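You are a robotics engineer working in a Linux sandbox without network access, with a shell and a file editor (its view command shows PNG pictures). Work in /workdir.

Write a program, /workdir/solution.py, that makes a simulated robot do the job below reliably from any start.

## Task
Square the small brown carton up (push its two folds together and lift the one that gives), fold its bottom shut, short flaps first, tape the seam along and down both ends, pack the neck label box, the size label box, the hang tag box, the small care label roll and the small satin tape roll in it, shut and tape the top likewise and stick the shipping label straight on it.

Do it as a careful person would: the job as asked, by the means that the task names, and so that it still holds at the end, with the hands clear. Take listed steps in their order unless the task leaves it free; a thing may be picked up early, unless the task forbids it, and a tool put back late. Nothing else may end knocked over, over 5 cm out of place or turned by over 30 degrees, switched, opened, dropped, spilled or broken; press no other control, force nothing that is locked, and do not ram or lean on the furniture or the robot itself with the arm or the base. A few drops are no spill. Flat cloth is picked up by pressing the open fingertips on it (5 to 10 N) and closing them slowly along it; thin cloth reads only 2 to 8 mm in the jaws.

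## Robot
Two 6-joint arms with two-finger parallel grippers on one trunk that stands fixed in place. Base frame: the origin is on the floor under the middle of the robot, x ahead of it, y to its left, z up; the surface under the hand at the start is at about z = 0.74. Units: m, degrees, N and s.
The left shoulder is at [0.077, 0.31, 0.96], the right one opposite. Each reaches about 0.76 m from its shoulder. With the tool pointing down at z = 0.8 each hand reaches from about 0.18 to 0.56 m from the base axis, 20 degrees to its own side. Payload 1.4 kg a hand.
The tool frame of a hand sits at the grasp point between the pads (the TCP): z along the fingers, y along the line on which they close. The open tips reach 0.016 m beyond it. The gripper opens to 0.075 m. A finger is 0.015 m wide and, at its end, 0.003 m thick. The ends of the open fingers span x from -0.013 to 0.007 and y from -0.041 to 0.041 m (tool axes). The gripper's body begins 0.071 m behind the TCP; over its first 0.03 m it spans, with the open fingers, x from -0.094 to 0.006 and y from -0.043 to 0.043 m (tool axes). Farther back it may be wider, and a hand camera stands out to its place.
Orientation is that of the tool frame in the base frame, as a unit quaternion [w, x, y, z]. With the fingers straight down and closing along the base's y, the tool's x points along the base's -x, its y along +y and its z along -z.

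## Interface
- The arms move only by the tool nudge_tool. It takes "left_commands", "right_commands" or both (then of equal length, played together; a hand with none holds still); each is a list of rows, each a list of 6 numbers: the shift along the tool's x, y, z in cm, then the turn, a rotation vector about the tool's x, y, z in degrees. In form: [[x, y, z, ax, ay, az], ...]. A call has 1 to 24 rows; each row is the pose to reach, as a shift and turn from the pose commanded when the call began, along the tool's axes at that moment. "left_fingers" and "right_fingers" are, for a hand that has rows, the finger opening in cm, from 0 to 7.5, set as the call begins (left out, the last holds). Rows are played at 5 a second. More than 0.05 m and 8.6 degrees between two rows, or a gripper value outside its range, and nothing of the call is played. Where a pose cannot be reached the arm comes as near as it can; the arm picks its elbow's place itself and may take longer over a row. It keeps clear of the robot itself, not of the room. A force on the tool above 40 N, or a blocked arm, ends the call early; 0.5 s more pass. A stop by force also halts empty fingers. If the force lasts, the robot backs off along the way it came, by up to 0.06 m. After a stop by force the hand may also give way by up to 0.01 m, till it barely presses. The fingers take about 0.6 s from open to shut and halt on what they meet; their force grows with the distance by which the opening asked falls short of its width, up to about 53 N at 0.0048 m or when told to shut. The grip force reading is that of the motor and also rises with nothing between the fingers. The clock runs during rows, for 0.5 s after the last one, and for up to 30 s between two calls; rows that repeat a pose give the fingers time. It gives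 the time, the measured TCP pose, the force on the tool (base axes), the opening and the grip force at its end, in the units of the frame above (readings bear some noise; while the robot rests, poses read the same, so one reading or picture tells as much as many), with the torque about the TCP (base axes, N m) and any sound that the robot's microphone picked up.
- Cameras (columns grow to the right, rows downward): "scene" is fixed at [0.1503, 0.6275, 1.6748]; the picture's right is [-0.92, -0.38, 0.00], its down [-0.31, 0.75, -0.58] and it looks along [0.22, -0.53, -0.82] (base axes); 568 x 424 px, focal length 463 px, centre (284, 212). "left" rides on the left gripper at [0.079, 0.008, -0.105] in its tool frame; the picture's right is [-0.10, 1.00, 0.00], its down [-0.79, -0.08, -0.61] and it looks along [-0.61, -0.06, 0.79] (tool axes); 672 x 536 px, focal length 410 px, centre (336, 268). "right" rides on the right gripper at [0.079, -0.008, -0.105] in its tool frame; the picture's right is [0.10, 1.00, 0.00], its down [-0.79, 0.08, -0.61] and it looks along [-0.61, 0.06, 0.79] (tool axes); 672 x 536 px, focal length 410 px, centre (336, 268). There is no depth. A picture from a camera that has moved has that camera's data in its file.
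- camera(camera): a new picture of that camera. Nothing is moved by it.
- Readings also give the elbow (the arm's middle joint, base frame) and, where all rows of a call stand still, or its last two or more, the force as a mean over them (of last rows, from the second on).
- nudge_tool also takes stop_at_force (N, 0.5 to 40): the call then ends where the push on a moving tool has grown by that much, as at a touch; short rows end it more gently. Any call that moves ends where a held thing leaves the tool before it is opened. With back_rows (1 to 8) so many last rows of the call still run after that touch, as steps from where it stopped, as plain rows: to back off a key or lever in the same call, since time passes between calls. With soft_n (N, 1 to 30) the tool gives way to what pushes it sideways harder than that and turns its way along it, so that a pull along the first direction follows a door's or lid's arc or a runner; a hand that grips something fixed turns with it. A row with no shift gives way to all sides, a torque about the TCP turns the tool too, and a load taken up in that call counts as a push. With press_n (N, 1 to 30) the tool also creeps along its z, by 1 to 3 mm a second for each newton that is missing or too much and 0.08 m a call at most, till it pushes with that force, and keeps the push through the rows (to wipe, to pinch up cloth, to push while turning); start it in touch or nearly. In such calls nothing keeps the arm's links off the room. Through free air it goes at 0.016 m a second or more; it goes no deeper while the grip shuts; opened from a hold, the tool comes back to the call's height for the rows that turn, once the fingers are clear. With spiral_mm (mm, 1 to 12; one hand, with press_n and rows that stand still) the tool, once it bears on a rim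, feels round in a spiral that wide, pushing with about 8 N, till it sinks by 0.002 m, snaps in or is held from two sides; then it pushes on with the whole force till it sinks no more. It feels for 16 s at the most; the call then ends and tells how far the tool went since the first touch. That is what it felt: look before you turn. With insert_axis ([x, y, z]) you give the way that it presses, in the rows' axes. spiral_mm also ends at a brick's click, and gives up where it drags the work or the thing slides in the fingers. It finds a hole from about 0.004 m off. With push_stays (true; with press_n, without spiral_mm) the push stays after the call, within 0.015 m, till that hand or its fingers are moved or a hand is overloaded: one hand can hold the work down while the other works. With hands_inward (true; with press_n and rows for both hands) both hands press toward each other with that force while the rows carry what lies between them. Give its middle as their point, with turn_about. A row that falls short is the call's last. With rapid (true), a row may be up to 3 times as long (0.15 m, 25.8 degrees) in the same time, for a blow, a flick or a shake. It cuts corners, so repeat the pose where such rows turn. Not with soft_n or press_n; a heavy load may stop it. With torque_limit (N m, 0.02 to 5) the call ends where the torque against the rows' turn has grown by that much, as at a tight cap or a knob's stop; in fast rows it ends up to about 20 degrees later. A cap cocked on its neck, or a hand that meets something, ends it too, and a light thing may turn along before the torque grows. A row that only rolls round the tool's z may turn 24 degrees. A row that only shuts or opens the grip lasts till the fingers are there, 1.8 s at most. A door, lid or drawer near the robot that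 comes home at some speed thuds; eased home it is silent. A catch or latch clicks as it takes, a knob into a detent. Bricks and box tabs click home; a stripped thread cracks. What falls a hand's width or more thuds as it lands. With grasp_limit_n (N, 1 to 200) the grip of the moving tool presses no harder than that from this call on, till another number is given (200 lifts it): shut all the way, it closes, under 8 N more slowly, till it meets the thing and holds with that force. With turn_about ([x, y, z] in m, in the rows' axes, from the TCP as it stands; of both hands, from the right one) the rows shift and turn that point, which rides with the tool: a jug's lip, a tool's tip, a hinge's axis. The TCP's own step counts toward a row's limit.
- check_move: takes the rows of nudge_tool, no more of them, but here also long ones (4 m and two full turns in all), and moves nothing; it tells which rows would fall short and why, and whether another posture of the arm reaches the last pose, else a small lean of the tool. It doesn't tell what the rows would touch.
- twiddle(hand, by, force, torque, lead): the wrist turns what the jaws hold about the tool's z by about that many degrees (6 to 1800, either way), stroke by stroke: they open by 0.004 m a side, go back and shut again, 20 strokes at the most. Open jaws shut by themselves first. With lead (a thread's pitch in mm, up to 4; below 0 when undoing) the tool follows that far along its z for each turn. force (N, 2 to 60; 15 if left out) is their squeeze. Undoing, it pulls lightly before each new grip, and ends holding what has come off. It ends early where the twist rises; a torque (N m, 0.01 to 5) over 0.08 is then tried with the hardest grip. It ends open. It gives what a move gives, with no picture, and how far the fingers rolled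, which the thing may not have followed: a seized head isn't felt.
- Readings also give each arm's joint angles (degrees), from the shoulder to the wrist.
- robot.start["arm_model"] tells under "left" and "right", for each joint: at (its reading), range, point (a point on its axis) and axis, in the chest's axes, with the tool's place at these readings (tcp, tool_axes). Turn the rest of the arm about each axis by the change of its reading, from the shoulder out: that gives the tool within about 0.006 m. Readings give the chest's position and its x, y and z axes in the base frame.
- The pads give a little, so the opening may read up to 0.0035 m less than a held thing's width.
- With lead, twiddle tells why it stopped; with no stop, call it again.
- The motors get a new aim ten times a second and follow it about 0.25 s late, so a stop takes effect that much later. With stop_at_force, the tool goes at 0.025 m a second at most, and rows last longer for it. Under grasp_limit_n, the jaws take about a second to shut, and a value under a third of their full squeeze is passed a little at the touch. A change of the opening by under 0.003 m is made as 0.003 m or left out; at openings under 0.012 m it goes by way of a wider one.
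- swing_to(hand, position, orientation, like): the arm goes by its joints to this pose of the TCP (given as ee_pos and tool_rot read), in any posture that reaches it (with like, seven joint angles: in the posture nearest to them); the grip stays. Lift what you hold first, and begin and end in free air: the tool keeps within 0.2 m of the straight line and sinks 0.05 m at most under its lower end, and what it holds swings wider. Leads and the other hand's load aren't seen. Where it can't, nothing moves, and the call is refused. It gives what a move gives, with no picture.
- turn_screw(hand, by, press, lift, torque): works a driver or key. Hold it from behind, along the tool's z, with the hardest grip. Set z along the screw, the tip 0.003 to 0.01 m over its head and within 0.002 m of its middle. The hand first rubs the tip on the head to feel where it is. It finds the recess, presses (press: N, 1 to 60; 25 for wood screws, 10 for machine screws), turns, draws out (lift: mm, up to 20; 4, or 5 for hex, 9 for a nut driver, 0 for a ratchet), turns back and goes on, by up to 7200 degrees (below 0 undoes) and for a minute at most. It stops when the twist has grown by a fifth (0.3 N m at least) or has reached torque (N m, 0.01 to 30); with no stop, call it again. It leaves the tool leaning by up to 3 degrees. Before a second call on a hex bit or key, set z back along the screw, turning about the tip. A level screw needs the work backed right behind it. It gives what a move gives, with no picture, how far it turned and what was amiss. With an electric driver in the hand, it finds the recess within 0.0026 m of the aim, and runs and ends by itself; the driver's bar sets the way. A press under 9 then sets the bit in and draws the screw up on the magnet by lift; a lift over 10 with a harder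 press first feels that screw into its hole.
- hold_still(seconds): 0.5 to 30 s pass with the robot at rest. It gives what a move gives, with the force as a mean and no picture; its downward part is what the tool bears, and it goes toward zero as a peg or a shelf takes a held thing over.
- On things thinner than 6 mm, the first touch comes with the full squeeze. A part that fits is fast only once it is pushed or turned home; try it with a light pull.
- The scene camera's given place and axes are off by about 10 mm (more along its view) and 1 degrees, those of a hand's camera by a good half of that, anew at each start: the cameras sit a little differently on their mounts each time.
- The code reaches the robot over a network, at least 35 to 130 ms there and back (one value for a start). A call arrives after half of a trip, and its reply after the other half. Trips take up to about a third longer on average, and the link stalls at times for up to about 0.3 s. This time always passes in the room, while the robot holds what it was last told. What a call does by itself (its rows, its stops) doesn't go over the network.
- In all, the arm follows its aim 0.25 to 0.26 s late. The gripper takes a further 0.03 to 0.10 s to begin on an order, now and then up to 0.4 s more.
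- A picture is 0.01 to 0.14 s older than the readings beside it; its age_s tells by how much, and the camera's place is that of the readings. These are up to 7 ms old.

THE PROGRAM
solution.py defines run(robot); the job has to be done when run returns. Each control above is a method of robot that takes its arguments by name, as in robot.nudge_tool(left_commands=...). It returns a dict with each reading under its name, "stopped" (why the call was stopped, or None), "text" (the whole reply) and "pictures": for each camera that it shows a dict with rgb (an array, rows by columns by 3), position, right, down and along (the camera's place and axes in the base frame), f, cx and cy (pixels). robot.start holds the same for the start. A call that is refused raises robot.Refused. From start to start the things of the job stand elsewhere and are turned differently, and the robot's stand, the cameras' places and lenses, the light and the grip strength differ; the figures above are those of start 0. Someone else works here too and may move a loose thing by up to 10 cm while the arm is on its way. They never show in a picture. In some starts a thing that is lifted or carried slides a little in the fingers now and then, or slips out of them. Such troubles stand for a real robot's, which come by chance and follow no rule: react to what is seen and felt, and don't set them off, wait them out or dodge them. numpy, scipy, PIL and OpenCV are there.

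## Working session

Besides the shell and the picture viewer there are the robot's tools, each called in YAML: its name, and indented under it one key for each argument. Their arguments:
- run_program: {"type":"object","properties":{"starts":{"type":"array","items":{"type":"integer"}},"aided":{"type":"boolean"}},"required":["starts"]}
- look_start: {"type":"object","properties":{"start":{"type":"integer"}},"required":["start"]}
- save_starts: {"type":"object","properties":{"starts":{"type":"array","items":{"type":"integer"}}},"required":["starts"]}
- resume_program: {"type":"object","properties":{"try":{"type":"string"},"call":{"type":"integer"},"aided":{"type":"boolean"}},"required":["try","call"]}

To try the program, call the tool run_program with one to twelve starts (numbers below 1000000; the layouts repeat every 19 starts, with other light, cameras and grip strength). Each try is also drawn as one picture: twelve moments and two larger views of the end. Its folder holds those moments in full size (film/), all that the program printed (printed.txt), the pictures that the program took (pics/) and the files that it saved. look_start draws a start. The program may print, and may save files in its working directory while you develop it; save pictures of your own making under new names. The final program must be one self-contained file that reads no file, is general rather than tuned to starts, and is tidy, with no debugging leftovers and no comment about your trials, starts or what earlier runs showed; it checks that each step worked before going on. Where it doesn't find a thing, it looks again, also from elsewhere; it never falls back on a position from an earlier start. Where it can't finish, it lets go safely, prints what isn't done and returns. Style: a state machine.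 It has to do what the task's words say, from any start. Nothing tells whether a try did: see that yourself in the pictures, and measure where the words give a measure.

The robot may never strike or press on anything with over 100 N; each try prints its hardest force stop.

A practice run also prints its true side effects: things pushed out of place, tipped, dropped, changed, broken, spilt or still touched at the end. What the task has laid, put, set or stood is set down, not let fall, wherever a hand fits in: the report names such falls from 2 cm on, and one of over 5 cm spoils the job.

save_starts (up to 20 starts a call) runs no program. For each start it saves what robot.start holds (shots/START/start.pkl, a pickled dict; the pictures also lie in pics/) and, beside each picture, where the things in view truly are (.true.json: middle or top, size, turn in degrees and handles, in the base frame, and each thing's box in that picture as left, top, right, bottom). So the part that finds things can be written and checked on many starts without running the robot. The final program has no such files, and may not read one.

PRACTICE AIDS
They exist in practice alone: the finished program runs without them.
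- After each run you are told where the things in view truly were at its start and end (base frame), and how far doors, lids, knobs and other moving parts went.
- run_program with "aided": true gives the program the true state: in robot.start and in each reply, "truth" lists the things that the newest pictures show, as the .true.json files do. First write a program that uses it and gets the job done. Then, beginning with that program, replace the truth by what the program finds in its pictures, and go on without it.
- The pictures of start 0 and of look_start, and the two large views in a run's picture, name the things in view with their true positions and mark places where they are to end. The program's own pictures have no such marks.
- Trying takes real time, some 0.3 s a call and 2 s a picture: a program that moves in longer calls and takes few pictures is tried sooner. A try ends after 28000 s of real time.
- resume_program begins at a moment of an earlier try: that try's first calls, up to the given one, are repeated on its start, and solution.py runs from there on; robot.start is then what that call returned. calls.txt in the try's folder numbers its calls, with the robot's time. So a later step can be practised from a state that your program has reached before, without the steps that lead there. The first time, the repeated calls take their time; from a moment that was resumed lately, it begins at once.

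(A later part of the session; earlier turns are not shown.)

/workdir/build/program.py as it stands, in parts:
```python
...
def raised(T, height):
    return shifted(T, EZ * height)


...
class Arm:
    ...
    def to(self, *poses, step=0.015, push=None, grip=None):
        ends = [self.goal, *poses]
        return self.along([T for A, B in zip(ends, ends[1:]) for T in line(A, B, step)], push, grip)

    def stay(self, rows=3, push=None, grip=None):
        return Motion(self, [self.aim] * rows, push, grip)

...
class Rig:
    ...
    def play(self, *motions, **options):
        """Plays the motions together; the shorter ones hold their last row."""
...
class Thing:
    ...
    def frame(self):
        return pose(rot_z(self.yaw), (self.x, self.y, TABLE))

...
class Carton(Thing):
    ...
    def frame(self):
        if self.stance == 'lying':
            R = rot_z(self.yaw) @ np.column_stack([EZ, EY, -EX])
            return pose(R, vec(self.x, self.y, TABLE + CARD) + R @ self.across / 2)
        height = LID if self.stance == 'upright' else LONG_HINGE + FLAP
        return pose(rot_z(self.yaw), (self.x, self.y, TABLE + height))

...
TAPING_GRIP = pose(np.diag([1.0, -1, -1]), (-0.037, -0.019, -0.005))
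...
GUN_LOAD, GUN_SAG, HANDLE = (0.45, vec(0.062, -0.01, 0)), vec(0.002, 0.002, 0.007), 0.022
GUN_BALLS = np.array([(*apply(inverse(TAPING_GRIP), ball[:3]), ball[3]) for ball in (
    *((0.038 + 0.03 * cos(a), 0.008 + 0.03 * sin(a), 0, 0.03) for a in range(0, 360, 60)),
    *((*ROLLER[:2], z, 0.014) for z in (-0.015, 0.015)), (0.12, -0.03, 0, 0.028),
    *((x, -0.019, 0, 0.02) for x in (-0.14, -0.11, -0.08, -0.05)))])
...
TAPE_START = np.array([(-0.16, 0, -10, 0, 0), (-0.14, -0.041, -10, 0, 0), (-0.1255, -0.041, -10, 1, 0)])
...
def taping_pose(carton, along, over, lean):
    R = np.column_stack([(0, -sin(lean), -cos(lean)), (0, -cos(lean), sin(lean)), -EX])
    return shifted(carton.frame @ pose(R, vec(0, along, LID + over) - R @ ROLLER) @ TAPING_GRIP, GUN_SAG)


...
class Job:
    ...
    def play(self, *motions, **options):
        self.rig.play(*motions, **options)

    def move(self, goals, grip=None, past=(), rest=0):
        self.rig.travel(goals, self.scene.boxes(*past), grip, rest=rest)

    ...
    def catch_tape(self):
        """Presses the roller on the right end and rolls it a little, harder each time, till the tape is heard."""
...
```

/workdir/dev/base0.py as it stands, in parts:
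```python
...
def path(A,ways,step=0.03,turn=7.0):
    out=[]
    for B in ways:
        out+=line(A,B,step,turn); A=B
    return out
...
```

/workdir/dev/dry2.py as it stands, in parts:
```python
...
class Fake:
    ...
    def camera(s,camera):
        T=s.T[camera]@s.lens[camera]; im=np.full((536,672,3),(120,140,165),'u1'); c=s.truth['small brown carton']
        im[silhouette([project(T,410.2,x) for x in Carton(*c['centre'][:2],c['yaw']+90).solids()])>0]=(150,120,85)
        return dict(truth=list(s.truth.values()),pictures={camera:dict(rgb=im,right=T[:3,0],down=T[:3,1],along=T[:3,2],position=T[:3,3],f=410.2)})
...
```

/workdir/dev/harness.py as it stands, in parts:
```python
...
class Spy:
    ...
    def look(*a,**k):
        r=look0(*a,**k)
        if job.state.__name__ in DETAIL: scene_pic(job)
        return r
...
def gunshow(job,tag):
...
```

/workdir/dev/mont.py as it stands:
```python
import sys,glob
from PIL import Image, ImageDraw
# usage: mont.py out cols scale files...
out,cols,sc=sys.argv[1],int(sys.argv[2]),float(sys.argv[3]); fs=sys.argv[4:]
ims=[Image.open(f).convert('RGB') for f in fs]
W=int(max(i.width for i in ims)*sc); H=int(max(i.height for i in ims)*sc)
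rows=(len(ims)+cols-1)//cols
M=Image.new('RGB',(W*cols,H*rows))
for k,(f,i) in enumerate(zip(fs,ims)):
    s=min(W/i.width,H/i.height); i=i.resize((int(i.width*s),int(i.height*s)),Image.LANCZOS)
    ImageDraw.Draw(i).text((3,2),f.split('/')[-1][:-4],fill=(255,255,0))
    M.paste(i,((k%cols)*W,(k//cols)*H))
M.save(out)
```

```bash
cd /workdir && for r in 3 5 11; do awk '/STATE .* tape$/{c++} c==1' runs/080_start$r/log.txt | sed -n '3,16p' | cut -c1-130; echo; done; ls runs/080_start9/film; sed -n '/^ROLLER/,/^TAPE_START/p' src/i_handling.py src/e_models.py | head -40
```

```text
254   439     fit q0.90 tape gun (371,-523) 40.3 | err (4,1) z769 -0 tilt 0 [ov50]
256   446   tape/travel:[2515] R lag(-2,-0,-2) | err (-1,3,-1) 1 tilt 90 l90 f90 b86 W88 r90
257   448   tape/take:[2516] R lag(-5,5,-4) F[1, 0, 2] w50.0 | err (-1,3,-1) 1 tilt 90 l90 f90 b86 W88 r90
258   450   tape/take:[2516] R lag(-2,1,-4) F[0, 1, 5] w21.8 | err (-1,3,-1) 1 tilt 90 l90 f90 b86 W88 r90
259   452   tape/take:[2516] R lag(2,-0,-2) F[0, -2, -8] w21.8 | err (-1,3,-1) 1 tilt 90 l90 f90 b86 W88 r90
261   458   tape/travel:[2517] R lag(-1,6,-5) | err (-1,3,-1) 1 tilt 90 l90 f90 b86 W88 r90
262   460   TEXT heard: rip
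262   460   tape/catch_tape:[2520] R lag(-1,4,-5) F[12, -2, -3] w21.8 | err (-1,3,-1) 1 tilt 90 l90 f90 b86 W88 r90
263   462   TEXT heard: rip
263   462   tape/catch_tape:[2520] R lag(-2,4,-10) F[3, -4, -10] w21.8 | err (-1,3,-1) 1 tilt 90 l90 f90 b86 W88 r90
264   463   tape:[2522] R lag(-0,4,-1) F[1, -1, -10] w21.8 | err (-1,3,-1) 1 tilt 90 l90 f90 b86 W88 r90
265   466   TEXT heard: rip, rip
265   466   tape:[2522] R lag(-7,7,-5) F[6, 2, 2] w21.8 | err (-1,3,-1) 1 tilt 90 l90 f90 b90 W88 r90
266   467   tape/lift:[2523] L lag(1,-3,1) F[0, -1, -4] w0.0 | err (-1,2,-1) 1 tilt 90 l90 f90 b90 W88 r90

278   481     fit q0.86 tape gun (481,-597) 39.3 |  [ov35]
279   487   tape/travel:[2515] R lag(-1,1,-4) | err (2,5,-1) 0 tilt 90 l90 f90 b86 W88 r90
280   489   tape/take:[2516] R lag(-4,5,-4) F[1, 0, 2] w50.0 | err (2,5,-1) 0 tilt 90 l90 f90 b86 W88 r90
281   491   tape/take:[2516] R lag(-1,0,-3) F[-4, 4, 3] w21.9 | err (3,5,-1) 0 tilt 90 l90 f90 b86 W88 r90
282   492   tape/take:[2516] R lag(4,1,-3) F[4, -2, -8] w21.9 | err (2,5,-1) 0 tilt 90 l90 f90 b86 W88 r90
284   499   tape/travel:[2517] R lag(-2,4,-3) | err (2,5,-1) 0 tilt 90 l90 f90 b86 W88 r90
285   501   TEXT heard: rip
285   501   tape/catch_tape:[2520] R lag(-0,1,-4) F[13, -3, -4] w21.9 | err (2,5,-1) 0 tilt 90 l90 f90 b86 W88 r90
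286   503   TEXT heard: rip
286   503   tape/catch_tape:[2520] R lag(-0,1,-9) F[5, -4, -10] w21.9 | err (3,5,-1) 0 tilt 90 l90 f90 b86 W88 r90
287   504   tape:[2522] R lag(-1,2,-1) F[0, -1, -9] w21.9 | err (3,5,-1) 0 tilt 90 l90 f90 b86 W88 r90
288   507   TEXT heard: rip, rip
288   507   tape:[2522] R lag(-5,7,-6) F[6, 3, 1] w21.9 | err (3,5,-1) 0 tilt 90 l90 f90 b90 W88 r90
289   508   tape/lift:[2523] L lag(1,-4,2) F[-1, -2, -4] w0.0 | err (2,4,-1) 0 tilt 90 l90 f90 b90 W88 r90

212   388     fit q0.86 tape gun (349,-499) 41.6 |  [ov30]
214   397   tape/travel:[2515] R lag(0,1,-2) | err (2,1,-1) 0 tilt 90 l90 f90 b85 W87 r90
215   399   tape/take:[2516] R lag(-4,5,-1) F[0, -2, 3] w50.0 | err (2,1,-1) 0 tilt 90 l90 f90 b85 W87 r90
216   401   tape/take:[2516] R lag(-0,1,-2) F[0, 0, 2] w21.8 | err (2,1,-1) 0 tilt 90 l90 f90 b85 W87 r90
217   402   tape/take:[2516] R lag(2,1,-1) F[-1, 1, -7] w21.8 | err (2,1,-1) 0 tilt 90 l90 f90 b85 W87 r90
219   409   tape/travel:[2517] R lag(-2,4,-8) | err (2,1,-1) 0 tilt 90 l90 f90 b85 W87 r90
220   411   TEXT heard: rip
220   411   tape/catch_tape:[2520] R lag(1,1,-2) F[12, -3, -4] w21.8 | err (2,1,-1) 0 tilt 90 l90 f90 b85 W87 r90
221   412   TEXT heard: rip
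221   412   tape/catch_tape:[2520] R lag(-0,1,-8) F[2, -5, -10] w21.8 | err (2,2,-1) 0 tilt 90 l90 f90 b85 W87 r90
222   414   tape:[2522] R lag(-0,3,-1) F[-1, 0, -9] w21.9 | err (2,2,-1) 0 tilt 90 l90 f90 b85 W87 r90
223   417   TEXT heard: rip, rip
223   417   tape:[2522] R lag(-6,6,-4) F[7, 2, 2] w21.9 | err (2,2,-1) 0 tilt 90 l90 f90 b90 W87 r90
224   418   tape/lift:[2523] L lag(1,-2,3) F[0, 0, -2] w0.0 | err (2,2,-1) 0 tilt 90 l90 f90 b90 W87 r90

00_0s.png
01_29s.png
02_47s.png
03_72s.png
04_100s.png
05_132s.png
06_160s.png
07_206s.png
08_267s.png
09_335s.png
10_403s.png
11_491s.png
ROLLER = vec(0.1415, -0.0505, 0)
GUN_LOAD, GUN_SAG, HANDLE = (0.45, vec(0.062, -0.01, 0)), vec(0.002, 0.002, 0.007), 0.022
GUN_BALLS = np.array([(*apply(inverse(TAPING_GRIP), ball[:3]), ball[3]) for ball in (
    *((0.038 + 0.03 * cos(a), 0.008 + 0.03 * sin(a), 0, 0.03) for a in range(0, 360, 60)),
    *((*ROLLER[:2], z, 0.014) for z in (-0.015, 0.015)), (0.12, -0.03, 0, 0.028),
    *((x, -0.019, 0, 0.02) for x in (-0.14, -0.11, -0.08, -0.05)))])

# The roller's way: its place along the seam and over the top, the gun's lean, and the push along and up.
TAPE_START = np.array([(-0.16, 0, -10, 0, 0), (-0.14, -0.041, -10, 0, 0), (-0.1255, -0.041, -10, 1, 0)])
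```

View /workdir/runs/080_start9/film.png

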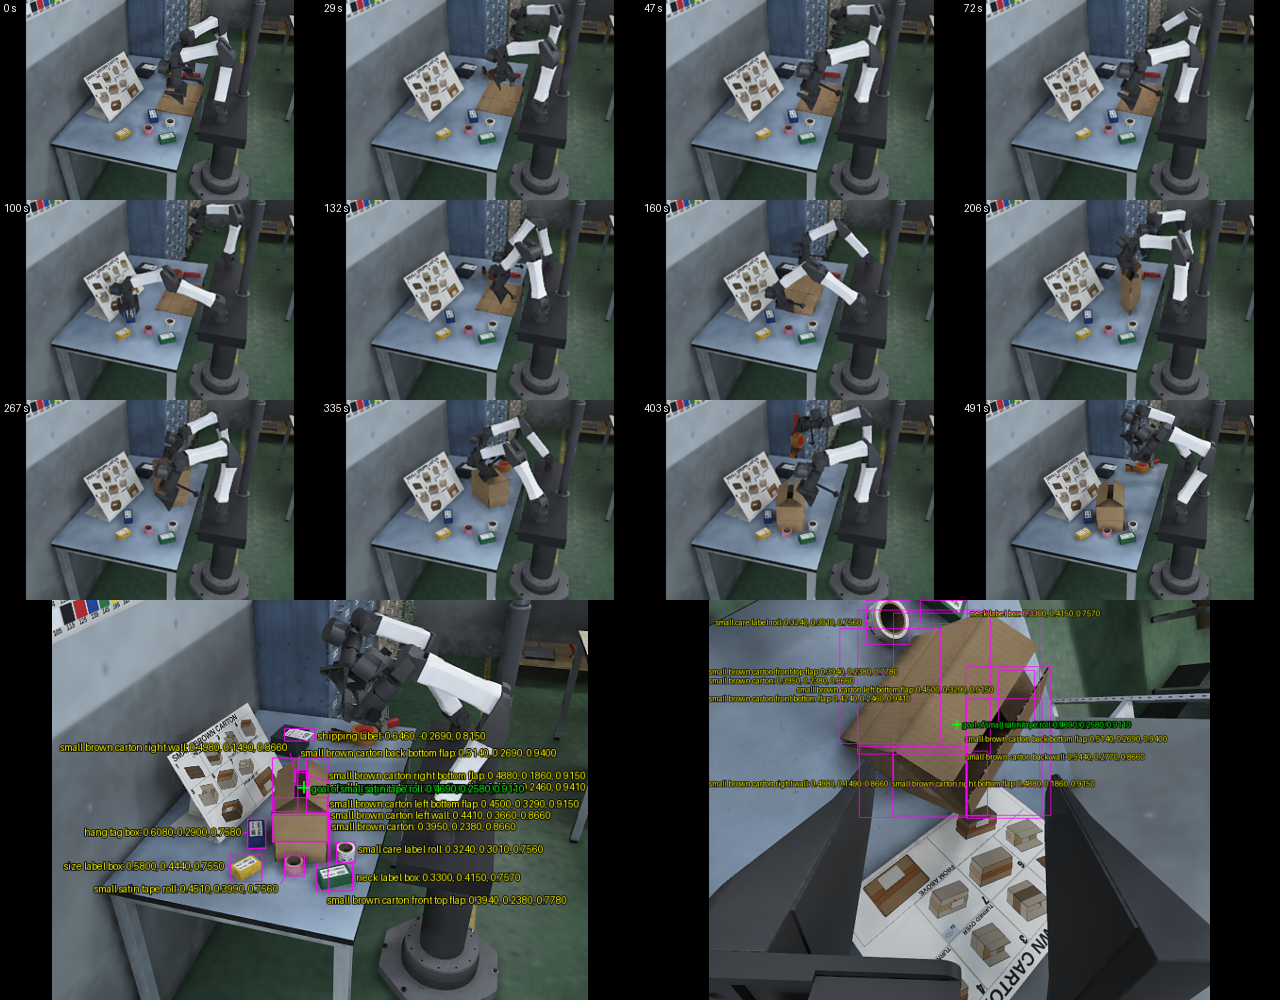

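```bash
cd /workdir && cat > solution.py <<'EOF'
import sys; sys.path.insert(0,'/workdir/dev')
import harness
from harness import *
def run(robot):
    job=harness.run(robot,resume=('080_start9',18),until='tape'); spy=job.rig.robot
    left,right,carton=job.left,job.right,job.carton
    gun=job.eyes.look(job.scene['tape gun'],[right]); T=gun.frame@TAPING_GRIP
    job.move({right:raised(T,.06)},.05)
    job.play(right.to(raised(T,.025),T)); job.play(right.stay(5,grip=0.0),grasp_limit_n=200)
    right.held,right.load,job.taken[right]=GUN_BALLS,GUN_LOAD,(gun,T)
    spy.camera(camera='right')
    job.play(right.to(raised(T,.05))); spy.camera(camera='right'); gunshow(job,'lifted')
    job.move({right:taping_pose(carton,*TAPE_START[0,:3])},past=[gun]); spy.camera(camera='right'); gunshow(job,'hanging')
    job.catch_tape(); spy.camera(camera='right'); gunshow(job,'caught')
EOF
grep -n "TAPING_GRIP =\|TURNING_GRIP =" -A1 src/*.py; cat src/f_vision.py
```

```text
src/i_handling.py:163:TURNING_GRIP = pose(rot(EY, -12) @ np.diag([-1.0, 1, -1]), (-0.085, -0.019, -0.003))
src/i_handling.py:164:TAPING_GRIP = pose(np.diag([1.0, -1, -1]), (-0.037, -0.019, -0.005))
src/i_handling.py-165-ROLLER = vec(0.1415, -0.0505, 0)


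# ------------------------------------------------------------------------------------------------ pictures

COLUMNS, ROWS, BODY_ROW = 672, 536, 390
FINGER = np.array([(x, y, z) for z, back, thick in ((17, -3, 3), (-20, -37, 12), (-50, -90, 28), (-66, -96, 28))
                   for x in (back, 6) for y in (0, thick)]) / 1000


def classify(rgb):
    """Colour flags for each pixel, from its tint and brightness against those of the blue table."""
    red, green, blue = np.log(cv2.GaussianBlur(rgb, (0, 0), 1.0).astype(np.float32) + 8).transpose(2, 0, 1)
    warm, leafy, light = red - blue + 0.3, green - (red + blue) / 2, (red + green + blue) / 3 - 4.9
    table = (np.abs(warm + 0.09) < 0.21) & (np.abs(leafy) < 0.1) & (light > -0.5)
    if table.mean() > 0.04:
        warm, leafy, light = (a - np.clip(np.median(a[table]), -most, most)
                              for a, most in ((warm, 0.05), (leafy, 0.03), (light, 0.3)))
    grey, yellow = np.abs(leafy) < 0.08, (warm > 0.7) & (leafy > 0.3 * warm - 0.13)
    masks = {Colour.FLOOR: (leafy > 0.11) & (warm > leafy - 0.3) & (warm < 0.45),
             Colour.TABLE: grey & (warm > -0.28) & (warm < 0.19) & (light > -0.62),
             Colour.CARD: (warm > 0.44) & (warm < 0.92) & (leafy > -0.08) & (leafy < 0.16),
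             Colour.TAPE: (warm >= 0.92) & (leafy > -0.2) & ~yellow,
             Colour.RED: (warm > 0.8) & (leafy <= -0.2),
             Colour.PINK: (warm > 0.15) & (warm <= 0.8) & (leafy < -0.14),
             Colour.GREEN: (leafy > 0.3) & (warm < leafy - 0.3),
             Colour.YELLOW: yellow & (leafy > 0.16),
             Colour.BLUE: (warm < -0.36) & (leafy < -0.04),
             Colour.WHITE: grey & (warm >= 0.19) & (warm <= 0.44) & (light > -0.2),
             Colour.DARK: grey & (warm > -0.2) & (warm <= 0.44) & (light <= -0.62)}
    masks[Colour.GREEN] = joined(masks[Colour.GREEN], masks[Colour.FLOOR])
    masks[Colour.FLOOR] &= ~masks[Colour.GREEN]
    return sum(mask * np.uint16(colour) for colour, mask in masks.items())


def joined(sure, doubtful):
    """A mask with the doubtful pixels, such as those of a sheen, that form one patch with a good deal of it."""
    labels = cv2.connectedComponents((sure | doubtful).astype(np.uint8))[1]
    counts = np.bincount(labels.ravel())
    return sure | (np.bincount(labels.ravel(), sure.ravel()) > 0.25 * counts)[labels]


def disc(radius):
    return cv2.getStructuringElement(cv2.MORPH_ELLIPSE, (2 * radius + 1,) * 2)


def camera_pose(picture):
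    return pose(axes(vec(*picture['along']), vec(*picture['right'])), picture['position'])


def project(camera, focal, points):
    """Pixels of points; the camera may be a stack of poses."""
    local = (points - camera[..., None, :3, 3]) @ camera[..., :3, :3]
    return local[..., :2] / np.maximum(local[..., 2:], 0.02) * focal + (COLUMNS / 2, ROWS / 2)


def silhouette(outlines, scale=1.0):
    """The mask that the hulls of some sets of pixels cover."""
    mask = np.zeros((round(ROWS * scale), round(COLUMNS * scale)), np.uint8)
    for pixels in outlines:
        points = np.clip((pixels + 0.5) * scale - 0.5, -4000, 4000) * 16
        cv2.fillConvexPoly(mask, cv2.convexHull(points.astype(np.int32)), 1, shift=4)
    return mask


def lookup(image, pixels):
    """The image at the given pixels, and zero outside it."""
    columns, rows = np.rint(pixels[..., 0]).astype(int), np.rint(pixels[..., 1]).astype(int)
    inside = (columns >= 0) & (columns < COLUMNS) & (rows >= 0) & (rows < ROWS)
    return image[rows * inside, columns * inside] * inside


def hand_mask(arm, width):
    """The pixels that the hand's own fingers and body may cover."""
    fingers = [project(arm.lens @ arm.mount, arm.focal, (FINGER + EY * width / 2) * (1, side, 1)) for side in (1, -1)]
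    mask = cv2.dilate(silhouette(fingers), disc(10 if arm.calibrated else 22))
    mask[BODY_ROW:] = 1
    return mask


class View:
    """A picture from a hand camera, with the postures of both arms when it was taken."""

    def __init__(self, picture, arm, other):
        self.arm, self.q, self.width = arm, arm.q, arm.width
        self.other = other.balls(other.q)
        self.rgb, self.focal = np.ascontiguousarray(picture['rgb']), picture['f']
        self.lens = inverse(arm.nominal(arm.q)) @ camera_pose(picture)
        self.flags = classify(self.rgb)
        self.place()

    def place(self):
        """Sets the camera's pose by the arm's calibration, and which pixels are clear of both arms."""
        self.camera = self.arm.tool(self.q) @ self.lens @ self.arm.mount
        centres, radii = self.other[0][0], self.other[1]
        ahead = unit(centres - self.camera[:3, 3]) @ self.camera[:3, 2] > 0.45
        balls = centres[ahead, None] + (radii[ahead, None, None] + 0.01) * SPHERE
        self.clear = (hand_mask(self.arm, self.width) | silhouette(self.pixels(balls))) == 0

    def pixels(self, points):
        return project(self.camera, self.focal, points)

    def ground(self, pixels, height):
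        """Where the rays through pixels meet a level plane."""
        pixels = np.asarray(pixels, float)
        rays = np.concatenate([(pixels - (COLUMNS / 2, ROWS / 2)) / self.focal, np.ones_like(pixels[..., :1])], -1)
        rays = rays @ self.camera[:3, :3].T
        return self.camera[:3, 3] + rays * (height - self.camera[2, 3]) / np.minimum(rays[..., 2:], -0.05)

    def has(self, colour):
        return ((self.flags & int(colour)) > 0) & self.clear

    def cover(self, solids, margin=0):
        mask = silhouette([self.pixels(solid) for solid in solids])
        return (cv2.dilate(mask, disc(margin)) if margin else mask) > 0

    def shows(self, points):
        return lookup(self.clear, self.pixels(points)).mean()

    def colours(self, points):
        """The colours of those of the points that it shows."""
        pixels = self.pixels(points)
        columns, rows = np.rint(pixels[lookup(self.clear, pixels)]).astype(int).T
        return cv2.blur(self.rgb, (3, 3))[rows, columns] + 8.0

    def blobs(self, mask, height):
        """The middle of each patch of a mask, as if it lay at that height, and its size in pixels."""
        mask = cv2.morphologyEx(mask.astype(np.uint8), cv2.MORPH_OPEN, disc(1))
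        _, _, stats, middles = cv2.connectedComponentsWithStats(mask)
        for size, middle in zip(stats[1:, 4], middles[1:]):
            point = self.ground(middle, height)
            if size > 40 and -0.15 < point[0] < 1.0 and abs(point[1]) < 0.8:
                yield point, size


def viewpoints(arm, points, distances, elevations, boxes, other):
    """Many postures from which the arm's camera looks at the points, and the share of them that each shows."""
    others, other_radii = other.true
    random, count = np.random.default_rng(2), 15000
    target = (points.min(0) + points.max(0)) / 2
    bearing, elevation = random.uniform(0, 360, count), random.uniform(*elevations, count)
    sight = np.column_stack([cos(bearing) * cos(elevation), sin(bearing) * cos(elevation), -sin(elevation)])
    side = unit(np.cross(sight, random.normal(size=(count, 3))))
    aimed = np.stack([side, np.cross(sight, side), sight], 2)
    cameras = np.tile(np.eye(4), (count, 1, 1))
    cameras[:, :3, :3] = aimed @ turned(np.outer(random.uniform(-23, -8, count), EX))
    cameras[:, :3, 3] = target - sight * random.uniform(*distances, count)[:, None]
    Q, room = arm.postures(cameras @ inverse(arm.lens @ arm.mount))
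    usual = (room > 5) & (np.abs(Q[:, 0] - 15) < 60) & (Q[:, 1] > -30)
    Q, cameras = Q[usual][:500], cameras[usual][:500]
    gaps = Body(arm, Q, OPEN).gaps(FIXTURES + boxes, other)
    free = (gaps.min(1) > 0.03) & (gaps[:, -1] > 0.04)
    Q, cameras = Q[free], cameras[free]
    shown = lookup(hand_mask(arm, OPEN) == 0, project(cameras, arm.focal, points))
    rays = points - cameras[:, None, :3, 3]
    for centre, radius in zip(others[0, ::3], other_radii[::3]):
        offsets = centre - cameras[:, None, :3, 3]
        t = np.clip((offsets * rays).sum(-1) / (rays ** 2).sum(-1), 0, 1)
        shown &= np.linalg.norm(offsets - t[..., None] * rays, axis=-1) > radius + 0.012
    return Q, cameras, shown.mean(1)
```

resume_program:
  try: "080_start9"
  call: 188
  aided: true

```text
start 9: the program ran to its end; ended at 368 s after 21 calls; force stops 0; side effects: ship carton front bottom is still touched; ship gun is still touched; ship carton back bottom is still touched; picture: runs/089_start9/film.png
truly, at the start (base frame, m): small brown carton middle [0.348, 0.054, 0.742], turned -92.0 degrees; neck label box middle [0.33, 0.415, 0.757], turned -146.0 degrees; small brown carton inside top [0.304, 0.056, 0.818], turned -92.0 degrees; size label box middle [0.58, 0.444, 0.755], turned -122.0 degrees; hang tag box middle [0.463, 0.244, 0.758], turned 116.0 degrees; small care label roll middle [0.346, 0.282, 0.756], turned -72.0 degrees; small satin tape roll middle [0.451, 0.374, 0.756], turned -168.0 degrees; shipping label middle [0.646, -0.269, 0.815], turned -98.0 degrees; small brown carton back bottom flap middle [0.254, -0.092, 0.751], turned to 0.0 degrees (shut 90.0, open 0.0); small brown carton front bottom flap middle [0.26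, 0.057, 0.742], turned to 0.0 degrees (shut 90.0, open 0.0); small brown carton back wall middle [0.343, -0.096, 0.751], turned to 178.0 degrees (shut 90.0, open 0.0); small brown carton left bottom flap middle [0.265, 0.092, 0.748], turned to 0.0 degrees (shut 90.0, open 0.0); small brown carton left wall middle [0.35, 0.089, 0.748], turned to 2.0 degrees (shut 90.0, open 0.0); small brown carton back top flap middle [0.431, -0.099, 0.751], turned to 0.0 degrees (shut 90.0, open 0.0); small brown carton front top flap middle [0.437, 0.051, 0.742], turned to 0.0 degrees (shut 90.0, open 0.0); small brown carton left top flap middle [0.435, 0.086, 0.748], turned to 0.0 degrees (shut 90.0, open 0.0)
truly, at the end (base frame, m): small brown carton middle [0.366, -0.057, 0.866], turned -41.0 degrees; neck label box middle [0.33, 0.415, 0.757], turned -146.0 degrees; size label box middle [0.58, 0.444, 0.755], turned -122.0 degrees; hang tag box middle [0.608, 0.29, 0.758], turned 112.0 degrees; small care label roll middle [0.324, 0.301, 0.756], turned -68.0 degrees; small satin tape roll middle [0.451, 0.374, 0.756], turned -168.0 degrees; shipping label middle [0.646, -0.269, 0.815], turned -98.0 degrees; small brown carton left bottom flap middle [0.363, 0.046, 0.913], turned to 90.0 degrees (shut 90.0, open 0.0); small brown carton front bottom flap middle [0.391, -0.028, 0.917], turned to 90.3 degrees (shut 90.0, open 0.0); red tape gun middle [0.579, -0.131, 1.004], turned 99.0 degrees; small brown carton back bottom flap middle [0.447, 0.026, 0.92], turned to 85.7 degrees (shut 90.0, open 0.0); small brown carton left wall middle [0.335, 0.073, 0.866], turned to 87.5 degrees (shut 90.0, open 0.0); small brown carton back wall middle [0.472, 0.054, 0.866], turned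 to 92.5 degrees (shut 90.0, open 0.0); small brown carton left top flap middle [0.335, 0.073, 0.781], turned to -1.2 degrees (shut 90.0, open 0.0); small brown carton front top flap middle [0.366, -0.057, 0.778], turned to 0.2 degrees (shut 90.0, open 0.0); small brown carton back top flap middle [0.471, 0.054, 0.778], turned to 1.6 degrees (shut 90.0, open 0.0)
truly, parts that move: small brown carton back bottom flap turns from 90 (shut) to 0 (open) degrees: 0 at the start, -14.1 to 90.3 on the way, 85.7 at the end; small brown carton front bottom flap turns from 90 (shut) to 0 (open) degrees: 0 at the start, 0 to 90.3 on the way, 90.3 at the end; small brown carton back wall turns from 90 (shut) to 0 (open) degrees: 178 at the start, 45 to 178 on the way, 92.5 at the end; small brown carton left bottom flap turns from 90 (shut) to 0 (open) degrees: 0 at the start, -0.7 to 105.4 on the way, 90 at the end; small brown carton left wall turns from 90 (shut) to 0 (open) degrees: 2 at the start, 2 to 135 on the way, 87.5 at the end; small brown carton back top flap turns from 90 (shut) to 0 (open) degrees: 0 at the start, -0.2 to 3.1 on the way, 1.6 at the end; small brown carton front top flap turns from 90 (shut) to 0 (open) degrees: 0 at the start, -1 to 3.1 on the way, 0.2 at the end; small brown carton left top flap turns from 90 (shut) to 0 (open) degrees: 0 at the start, -1.3 to 0 on the way, -1.2 at the end
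end 18 tape 1
368 the tape was not heard to catch
```

```bash
cd /workdir && cut -c1-250 runs/089_start9/log.txt; ls runs/089_start9/pics | grep png | tr '\n' ' '
```

```text
188   339 STATE 18 tape
189   342   look/sight/inspect/shoot/travel:[] R lag(-2,-1,-1) | err (-0,1,-1) 0 tilt 90 l90 f90 b86 W88 r90
190   342     fit q0.87 tape gun (375,-469) 46.8 |  [ov0]
191   347   travel:[] R lag(-4,3,-3) | err (-0,1,-1) 0 tilt 90 l90 f90 b86 W88
192   348   :[] R lag(-5,5,-1) F[0, 0, 5] w49.9 | err (-0,1,-1) 0 tilt 90 l90 f90 b86 W88
193   350   :[] R lag(-0,1,-1) F[0, 0, 4] w21.8 | err (-0,1,-1) 0 tilt 90 l90 f90 b86 W88
195   352   :[] R lag(9,1,3) F[0, 1, -8] w21.8 | err (-0,1,-1) 0 tilt 90 l90 f90 b86 W88
197   352 GUN lifted centre (-345,-300,-123) read (-346,-301,-96) lean -62.7 dx (92) roller (-345,-151,-143) read (-204,-350,-90) 46.0 10 res (-1.8,0.4,-0.7) [] err (-0,1,-1) 0 tilt 90 l90 f90 b86 W88
199   358   travel:[] R lag(1,1,-7) | err (1,1,-1) 0 tilt 90 l90 f90 b86 W88
201   358 GUN hanging centre (27,-236,124) read (4,-234,130) lean -13.1 dx (17) roller (27,-154,-3) read (2,-157,1) 95.0 100 res (-1.8,0.3,0.6) [] err (1,1,-1) 0 tilt 90 l90 f90 b86 W88
202   360   catch_tape:[] R lag(1,0,-8) F[13, -3, -6] w21.8 | err (1,1,-1) 0 tilt 90 l90 f90 b86 W88
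203   362   catch_tape:[] R lag(2,-1,-13) F[4, -4, -10] w21.8 | err (1,2,-1) 0 tilt 90 l90 f90 b86 W88
204   364   catch_tape:[] R lag(-1,1,-8) F[12, -4, -6] w21.8 | err (1,2,-1) 0 tilt 90 l90 f90 b86 W88
205   365   catch_tape:[] R lag(-0,1,-16) F[4, -4, -11] w21.8 | err (2,3,-1) 1 tilt 90 l90 f90 b86 W88
206   367   catch_tape:[] R lag(-2,3,-9) F[13, -5, -6] w21.8 | err (2,3,-1) 1 tilt 90 l90 f90 b86 W88
207   368   catch_tape:[] R lag(-3,4,-17) F[6, -5, -11] w21.8 | err (2,5,-1) 3 tilt 90 l90 f90 b86 W88
207   368 PRINT the tape was not heard to catch
209   368 GUN caught centre (24,-199,85) read (3,-194,91) lean -13.1 dx (14) roller (24,-118,-42) read (-2,-115,-37) 99.0 99 res (-3.3,0.2,1.4) [] err (2,5,-1) 3 tilt 90 l90 f90 b86 W88
223_right.png 225_right.png 229_right.png 231_right.png 232_scene.png 235_right.png 236_scene.png 243_right.png 244_scene.png 
```

```bash
cd /workdir && P=runs/089_start9/pics; python dev/mont.py tmp/m.png 2 1 $P/229_right.png $P/231_right.png $P/235_right.png $P/243_right.png
```

```text
(no output)
```

View /workdir/tmp/m.png

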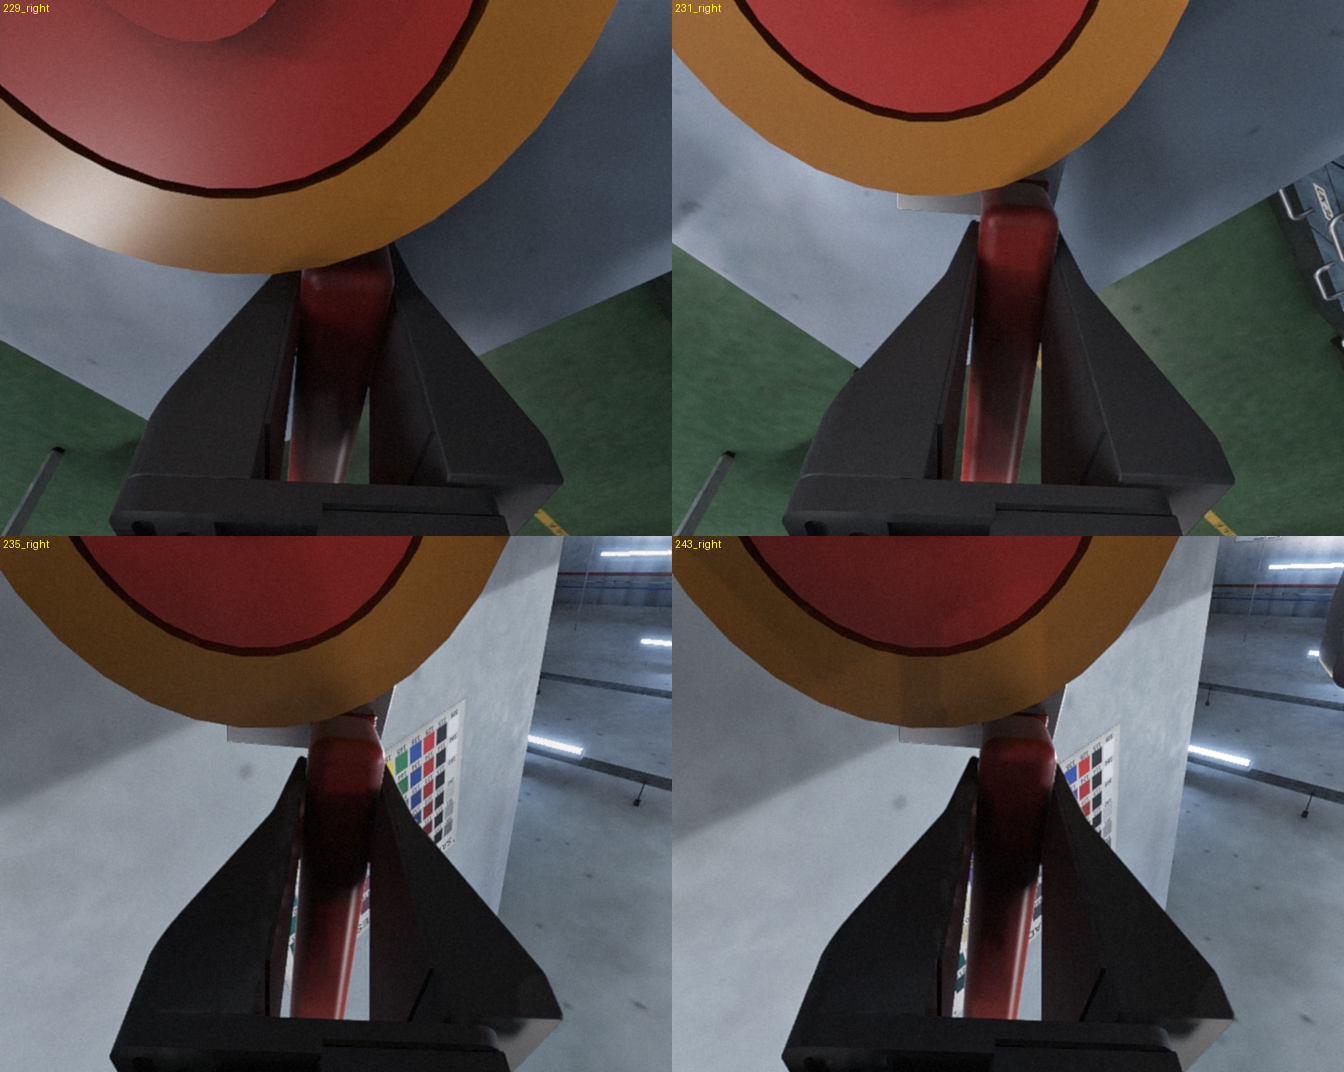

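```bash
cd /workdir && grep -h "PRINT" runs/07[2-9]*/log.txt runs/080*/log.txt | sed 's/.*PRINT //' | cut -c1-70 | sort | uniq -c | sort -rn | head -30; awk '/STATE .* stick_label$/{c++} c>=1' runs/080_start3/log.txt | head -24 | cut -c1-170; grep -h " tape:\[" runs/077_start{2,13}/log.txt runs/080_start{3,5,11}/log.txt | grep "R lag" | sed 's/.*tape:\[\([0-9]*\)\] R lag(\([^)]*\)).*/\1 \2/' | awk '{split($2,a,","); n=sqrt(a[1]^2+a[2]^2+a[3]^2); printf "%.0f ", n; if (NR%6==0) print ""}'
```

```text
     17 review_tube: the carton does not look as it should
     10 square_up: the fold did not give
      7 square_up: a move was stopped (stopped in row 4 (right hand): the arm 
      5 fold_far_flap: the left hand cannot reach a pose
      4 tape: a move was stopped (out of reach)
      4 stand_up: a move was stopped (out of reach)
      4 review_turn: the carton does not look as it should
      4 park_gun: a move was stopped (out of reach)
      4 clear_space: the neck label box is not where it was
      3 there is no better place for the hang tag box yet
      3 drag_blank: the carton does not look as it should
      2 the tape was not heard to catch
      2 tape: the tape broke on the way
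      2 stick_label: the shipping label was not found
      2 park_gun: no free way was found
      2 pack: the hang tag box was not found
      2 drag_blank: no free way was found
      2 check_tape: tape is missing toward the right end
      1 there is no better place for the satin tape roll yet
      1 there is no better place for the care label roll yet
      1 tape: no free way was found
      1 tape: a move was stopped (stopped in row 9 (right hand): the held thin
      1 tape: a move was stopped (stopped in row 23 (right hand): the arm was 
      1 survey: the shipping label was not found
      1 square_up: the fingertips slid off the fold
      1 square_up: no free way was found
      1 pack: the hang tag box is not where it was
      1 pack: a move was stopped (stopped in row 7 (left hand): the held thing
      1 fold_short_flaps: the right flap did not fold
      1 fold_far_flap: the far flap did not fold
507   942 STATE 50 stick_label
508   946   stick_label/travel:[2655] L lag(2,2,-1) | err (1,1,-0) 0 tilt 90 r90 b90 f90
509   948   stick_label/look/sight/inspect/shoot/travel:[2656] R lag(-2,-2,-1) | err (1,1,-0) 0 tilt 90 r90 b90 W88
510   948     fit q0.40 shipping label (578,-345) 0.2 | err (-2,1) z815 -0 tilt 0 [ov73]
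510   948     find q0.00 shipping label (576,-347) -0.1 | err (1,3) z815 0 tilt 0 [ov74]
511   950   stick_label/look/sight/inspect/shoot/travel:[2656] R lag(-1,-1,-0) | err (1,1,-0) 0 tilt 90 W88 l90 r90
512   950     fit q0.42 shipping label (578,-345) 0.2 | err (-2,1) z815 -0 tilt 0 [ov75]
512   950     find q0.00 shipping label (576,-347) -0.1 | err (1,3) z815 0 tilt 0 [ov76]
513   952   stick_label/look/seek/shoot/travel:[2656] R lag(-1,3,-1) | err (1,1,-0) 0 tilt 90 r90 b90 W88 l90
514   952     find q0.57 shipping label (578,-344) 0.3 | err (-1,-0) z815 -0 tilt 0 [ov77]
515   954   stick_label/look/seek/inspect/shoot/travel:[2656] R lag(-2,-1,-4) | err (1,1,-0) 0 tilt 90 r90 b90 W88
516   954     find q0.00 shipping label (576,-347) -0.1 | err (1,3) z815 0 tilt 0 [ov78]
517   957   stick_label/look/seek/shoot/travel:[2656] R lag(2,0,-0) | err (1,1,-0) 0 tilt 90 W88 l90
518   957     find q0.65 shipping label (559,-327) -89.6 | err (18,-17) z815 90 tilt 0 [ov79]
519   959   stick_label/look/seek/inspect/shoot/travel:[2656] R lag(0,3,-5) | err (1,1,-0) 0 tilt 90 r90 b90 f90
520   959     find q0.13 shipping label (568,-373) -19.5 | err (9,29) z815 20 tilt 0 [ov80]
521   962   stick_label/look/seek/shoot/travel:[2656] R lag(1,1,-2) | err (1,1,-0) 0 tilt 90 b90 r90 l90 f90 W88
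522   962     find q0.00 shipping label (576,-347) -0.1 | err (1,3) z815 0 tilt 0 [ov81]
523   964   stick_label/look/seek/shoot/travel:[2656] R lag(-1,-2,-3) | err (1,1,-0) 0 tilt 90 b90 r90 W88 l90
524   964     find q0.00 shipping label (576,-347) -0.1 | err (1,3) z815 0 tilt 0 [ov82]
525   968   stick_label/look/seek/shoot/travel:[2656] R lag(0,2,-2) | err (1,1,-0) 0 tilt 90 b90 r90 f90 l90 W88
526   968     find q0.68 shipping label (577,-341) -0.3 | err (-1,-3) z815 0 tilt 0 [ov83]
527   971   stick_label/look/seek/inspect/shoot/travel:[2656] R lag(-2,-2,-6) | err (1,1,-0) 0 tilt 90 r90 b90
528   971     find q0.00 shipping label (576,-347) -0.1 | err (1,3) z815 0 tilt 0 [ov84]
2 9 9 7 6 2 
6 7 6 2 1 3 
4 8 7 10 7 5 
4 8 8 6 4 5 
4 11 10 4 2 2 
4 9 9 4 5 3 
2 10 10 4 4 2 
4 8 7 3 6 2 
3 9 9 2 1 1 
3 7 8 6 1 3 
```

```bash
cd /workdir && cat src/h_eyes.py; sed -n '/^def cage_pose/,/^def spit_pose/p' src/i_handling.py
```

```text
# ------------------------------------------------------------------------------------------ finding things

PLACE = {'x': 0.015, 'y': 0.015, 'yaw': 6}
HINT, MATCH, SURE = 0.3, 0.55, 0.75
UNSEEN = [block((0.17, -0.9, TABLE), (1.1, 0.9, 0.87)), block((0.62, -0.9, TABLE), (1.1, 0.9, 1.1))]
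SURVEY = (((0.36, 0.36), (0.36, -0.47)), ((0.6, 0.32), (0.62, -0.36)), ((0.42, 0.1), (0.62, -0.08)))
OUTSKIRTS = ((0.45, -0.62), (0.2, -0.62), (0.0, -0.65), (0.7, -0.55), (0.38, -0.2), (0.3, 0.52), (0.55, 0.52),
             (0.25, 0.15), (0.72, 0.1))


def find(thing, views, spreads, others):
    """Searches whole pictures for a thing; its best fit and how well that matches."""
    evidence = [Evidence(view, thing, others) for view in views]
    marks = [apply(inverse(pose(rot_z(thing.yaw), (thing.x, thing.y, 0))), mark) for mark in thing.marks()]
    points = np.vstack(marks)
    middle, size = (points.min(0) + points.max(0)) / 2, np.ptp(points[:, :2], axis=0).max()
    parts = [mark.mean(0) for mark in marks] if len(marks) < 3 else [middle]

    def guess(point, yaw, part=middle):
        return thing.placed((*(point - rot_z(yaw) @ part)[:2], yaw))

    def promise(point):
        near = sorted(evidence, key=lambda item: -item.amount(point, size / 2))[:3]
        guesses = [guess(point, yaw, part) for yaw in thing.turns(point) for part in parts]
        covers = [sum(item.overlap(each.marks()) for item in near) for each in guesses]
        order = np.argsort(covers)[::-1]
        area = sum(item.view.cover(guesses[order[0]].marks()).sum() for item in near)
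        return max(covers) / (1 + area), [guesses[k] for k in order[:4]], near

    spreads = thing.unknowns({**spreads, 'x': size / 6, 'y': size / 6, 'yaw': 15})
    patches = [(abs(math.log(count / (1 + item.view.cover(guess(point, 0).marks()).sum()))), point)
               for item in evidence for point, count in item.view.blobs(item.score > 0, middle[2])]
    spots, best = [], (thing, 0.0)
    for misfit, point in sorted(patches, key=lambda patch: patch[0]):
        if misfit < 1.5 and len(spots) < 30 and all(math.dist(point, spot) > size / 3 for spot in spots):
            spots.append(point)
    for _, guesses, near in sorted(map(promise, spots), key=lambda lead: -lead[0])[:4]:
        rough = max((search(each, near, spreads) for each in guesses), key=lambda result: result[1])[0]
        best = max(best, refine(rough, near, spreads), key=lambda result: result[1])
        if best[1] > SURE:
            break
    return best


class Table:
    """Where the table top is, from the pixels that show it and those that show the floor beside it."""
    CORNER, CELL = vec(-0.2, -0.85), 0.01

    def __init__(self, views):
        cells = np.stack(np.meshgrid(np.arange(102), np.arange(155), 0, indexing='ij'), -1)[:, :, 0]
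        cells = cells * self.CELL + (*self.CORNER, TABLE)
        top, floor = (sum(lookup(view.has(colour), view.pixels(cells)).astype(int) for view in views)
                      for colour in (Colour.TABLE, Colour.FLOOR))
        mask = cv2.morphologyEx((top > 3 * floor).astype(np.uint8), cv2.MORPH_OPEN, disc(2))
        _, labels, stats, _ = cv2.connectedComponentsWithStats(mask)
        areas = stats[1:, 4]
        if not len(areas) or areas.max() < 500:
            raise Setback('the table was not seen')
        large = np.isin(labels, 1 + np.flatnonzero(areas > areas.max() / 4)).astype(np.uint8)
        inside = cv2.fillConvexPoly(np.zeros_like(mask), cv2.convexHull(cv2.findNonZero(large)), 1)
        inside[cv2.morphologyEx((floor > top).astype(np.uint8), cv2.MORPH_OPEN, disc(2)) > 0] = 0
        within, without = (cv2.distanceTransform(part, cv2.DIST_L2, 5) for part in (inside, 1 - inside))
        self.depth = (within - without) * self.CELL

    def margin(self, points):
        """How far inside the table's edge each point lies."""
        cells = (points[..., :2] - self.CORNER) / self.CELL
        return map_coordinates(self.depth, cells.reshape(-1, 2).T, order=1, mode='nearest').reshape(cells.shape[:-1])


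def patch(x, y):
    return lattice([block((x - 0.15, y - 0.15, TABLE), (x + 0.15, y + 0.15, TABLE))], 0.075)


class Eyes:
    """Takes the hand cameras to where they see things, and keeps the scene up to date."""

    def __init__(self, rig, scene):
        self.rig, self.scene = rig, scene

    def shoot(self, subjects, boxes, distances=(0.42, 0.56), elevations=(50, 88), earlier=(), side=EZ):
        """A picture by each arm of the points given for it, rather from one side and not as the earlier ones."""
        goals = {}
        for arm, points in subjects.items():
            other = self.rig.other(arm)
            Q, cameras, shown = viewpoints(arm, points, distances, elevations, boxes,
                                           Body(other, goals[other], OPEN) if other in goals else at_rest(other))
            novelty = np.min([np.linalg.norm(cameras[:, :3, 3] - view.camera[:3, 3], axis=1) for view in earlier]
                             + [np.full(len(Q), 0.15)], axis=0)
            merit = 4 * shown + 8 * novelty - cameras[:, :3, 2] @ side - np.abs(Q - arm.aim).max(1) / 150
            if len(Q):
                goals[arm] = Q[np.argmax(merit)]
        if goals:
            self.rig.travel(goals, boxes, grip=OPEN, rest=1)
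        return [self.rig.photograph(arm) for arm in goals]

    def survey(self):
        """Calibrates the arms against the flat carton, finds every thing and gives the table."""
        self.scene.clear()
        views = [view for spots in SURVEY
                 for view in self.shoot({arm: patch(*spot) for arm, spot in zip(self.rig.arms, spots)}, UNSEEN)]
        blank = self.rough_blank(views)
        for arm in self.rig.arms:
            views += self.walk_round(arm, blank)
        self.scene.note(calibrate(self.rig.arms, views, blank))
        board, quality = find(Board(0, 0, 0), views, {}, self.scene.values())
        if quality > HINT:
            self.scene.note(board)
        plainest_first = sorted(GOODS, key=lambda good: isinstance(good, PrintedRoll))
        for thing in (Gun(0.45, -0.5, 0), Label(0.6, -0.3, 0), *plainest_first):
            self.seek(thing, views, self.rig.arms, UNSEEN)
        label = self.scene['shipping label']
        self.scene.note(label.placed(self.scene.note(self.feeder_under(label, views)).place))
        return Table(views)

    @staticmethod
    def feeder_under(label, views):
        """The feeder is at that end of the label where the pictures show least else than its dark colour."""
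        def doubt(feeder):
            pixels = [view.flags[view.cover(feeder.solids()) & ~view.cover(label.solids(), 3) & view.clear]
                      for view in views]
            return np.mean(np.concatenate(pixels) != int(feeder.colour))

        return min((Feeder(label.x, label.y, wrap(label.yaw + turn)) for turn in (0, 180)), key=doubt)

    @staticmethod
    def rough_blank(views):
        """The flat carton is by far the largest patch of card."""
        patches = [(size * math.dist(point, view.camera[:3, 3]) ** 2, point) for view in views
                   for point, size in view.blobs(view.has(Colour.CARD), TABLE)]
        if not patches:
            raise Setback('the flat carton was not found')
        point = max(patches, key=lambda each: each[0])[1]
        evidence = [Evidence(view, Carton(0, 0, 0)) for view in views]
        guesses = [Carton(*(point + rot_z(yaw) @ EY * WIDTH / 2)[:2], yaw) for yaw in range(-50, 51, 25)]
        return max((search(guess, evidence, {'x': 0.04, 'y': 0.04, 'yaw': 15}) for guess in guesses),
                   key=lambda result: result[1])[0]

    def walk_round(self, arm, blank):
        """Pictures of the flat carton from postures as unlike each other as can be."""
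        other = self.rig.other(arm)
        self.rig.travel({other: other.rest}, UNSEEN)
        points = np.array([blank.at(0, y, z) for y in np.linspace(-0.185, 0.185, 6) for z in (-0.127, 0.127)])
        Q, _, shown = viewpoints(arm, points, (0.27, 0.48), (38, 88), UNSEEN, at_rest(other))
        if not len(Q):
            raise Setback('the flat carton cannot be looked at')
        Q, chosen, views = Q[shown >= min(0.7, np.percentile(shown, 80))], [arm.aim], []
        for _ in range(8):
            unlike = np.linalg.norm((Q[:, None] - np.array(chosen)) * (1.5, 1.5, 1, 1, 1.5, 0.6), axis=2).min(1)
            chosen.append(Q[np.argmax(unlike)])
        while len(chosen) > 1:
            nearest = 1 + np.argmin(np.abs(np.array(chosen[1:]) - arm.aim).max(1))
            self.rig.travel({arm: chosen.pop(nearest)}, UNSEEN, rest=1)
            views.append(self.rig.photograph(arm))
        return views

    def seek(self, thing, views, arms, boxes):
        """Finds a thing in the pictures at hand, or else looks over the table for it, adding to them."""
        def nearest(spot):
            return min(arms, key=lambda arm: math.dist(arm.root[:2], spot))

        spots = sorted([*OUTSKIRTS, *sum(SURVEY, ())], key=lambda spot: math.dist(spot, thing.place[:2]))
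        new, others = views, self.scene.others(thing)
        while True:
            found, quality = find(thing, new, {}, others) if new else (None, 0.0)
            if HINT < quality < SURE:
                closer = self.inspect(found, [nearest(found.place[:2])], boxes, earlier=views)
                found, quality = find(thing, closer, {}, others)
                views += closer
            if quality > MATCH:
                return self.scene.note(found)
            if not spots:
                raise Setback(f'the {thing.name} was not found')
            spot = spots.pop(0)
            new = self.shoot({nearest(spot): patch(*spot)}, boxes + self.scene.boxes(), (0.36, 0.56), earlier=views)
            views += new

    def inspect(self, thing, arms, boxes, further=0.0, earlier=()):
        """Pictures of a thing from as near as shows the whole of it."""
        points = thing.points()[::3 if isinstance(thing, Carton) else 1]
        size = np.ptp(points, axis=0).max()
        distances = (0.17 + 0.45 * size + further, 0.3 + 0.6 * size + further)
        return self.shoot(dict.fromkeys(arms, points), boxes + self.scene.boxes(), distances, (40, 80), earlier)

    def match(self, states, views, spreads):
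        """The thing as the pictures show it, starting from the states that it may be in; or None."""
        others, best = self.scene.others(states[0]), (None, MATCH)
        for fitting, state in itertools.product((fit, find), states):
            found, quality = fitting(state, views, state.unknowns(spreads), others)
            if quality > best[1]:
                best = replace(found, yaw=state.yaw + wrap(found.yaw - state.yaw, state.period)), quality
            if best[1] > SURE or (best[0] and state is states[-1]):
                return self.scene.note(best[0])
        return None

    def sight(self, thing, arms, otherwise=(), **spreads):
        """A thing that is expected in that state, or else in others, or None; spreads name what may differ."""
        views = []
        self.scene.note(thing)
        for further in (0.0, 0.08):
            views += self.inspect(thing, arms, [], further, views)
            found = views and self.match([thing, *otherwise], views, {**PLACE, **spreads})
            if found:
                return found
        return None

    def look(self, thing, arms, otherwise=(), **spreads):
        """Like sight, but a thing that is not where it was is searched for."""
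        found = self.sight(thing, arms, otherwise, **spreads)
        if not found and isinstance(thing, Carton):
            raise Setback('the carton does not look as it should')
        return found or self.seek(thing, [], arms, [])

    def glance(self, good, arm):
        """A last look from where the hand hovers, in case the good has been moved meanwhile; None if unsure."""
        spreads = good.unknowns({**PLACE, 'base': 0.003})
        found, quality = fit(good, [self.rig.photograph(arm)], spreads, self.scene.others(good))
        if quality < SURE:
            return None
        self.scene.note(replace(found, base=TABLE))
        return found

    def taped(self, points, aside, normal, tint, arm):
        """Whether the points on the carton are by tint redder than the card aside, or glint; None if unseen."""
        for view in self.shoot({arm: points}, self.scene.boxes(), (0.2, 0.36), (20, 85), side=3 * unit(normal + EZ)):
            beside = np.vstack([points + aside, points - aside])
            facing = unit(view.camera[:3, 3] - points.mean(0)) @ normal > 0.2
            if facing and min(view.shows(points), view.shows(beside)) > 0.4:
                red, green, blue = np.log(view.colours(points) / np.median(view.colours(beside), axis=0)).T
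                return bool(np.mean((red - green > tint) | (blue > 0.25)) > 0.8)
        return None
def cage_pose(arm, carton, out=0.0, up=0.0):
    """The half open fingers about a corner of the shut carton; the two hands take opposite corners."""
    pitch, inset = (22, 0.013) if arm.side > 0 else (31, 0.011)
    corner = vec(-WIDTH / 2 - CARD, LENGTH / 2 + CARD, 0) + unit(EX - EY) * (inset - out)
    point = carton.at(*corner * arm.side + EZ * (LID - 0.019 + up))
    return tip_at(rot(rot_z(arm.bearing(point)) @ -EY, pitch) @ down(carton.yaw - 45), point)


SPIT_GRIP, SPIT_CLEAR, SPIT_DOWN, SPIT_ROLL = 0.105, 0.15, 0.074, 165


def spit_pose(arm, carton, height, roll, out=0.0):
```

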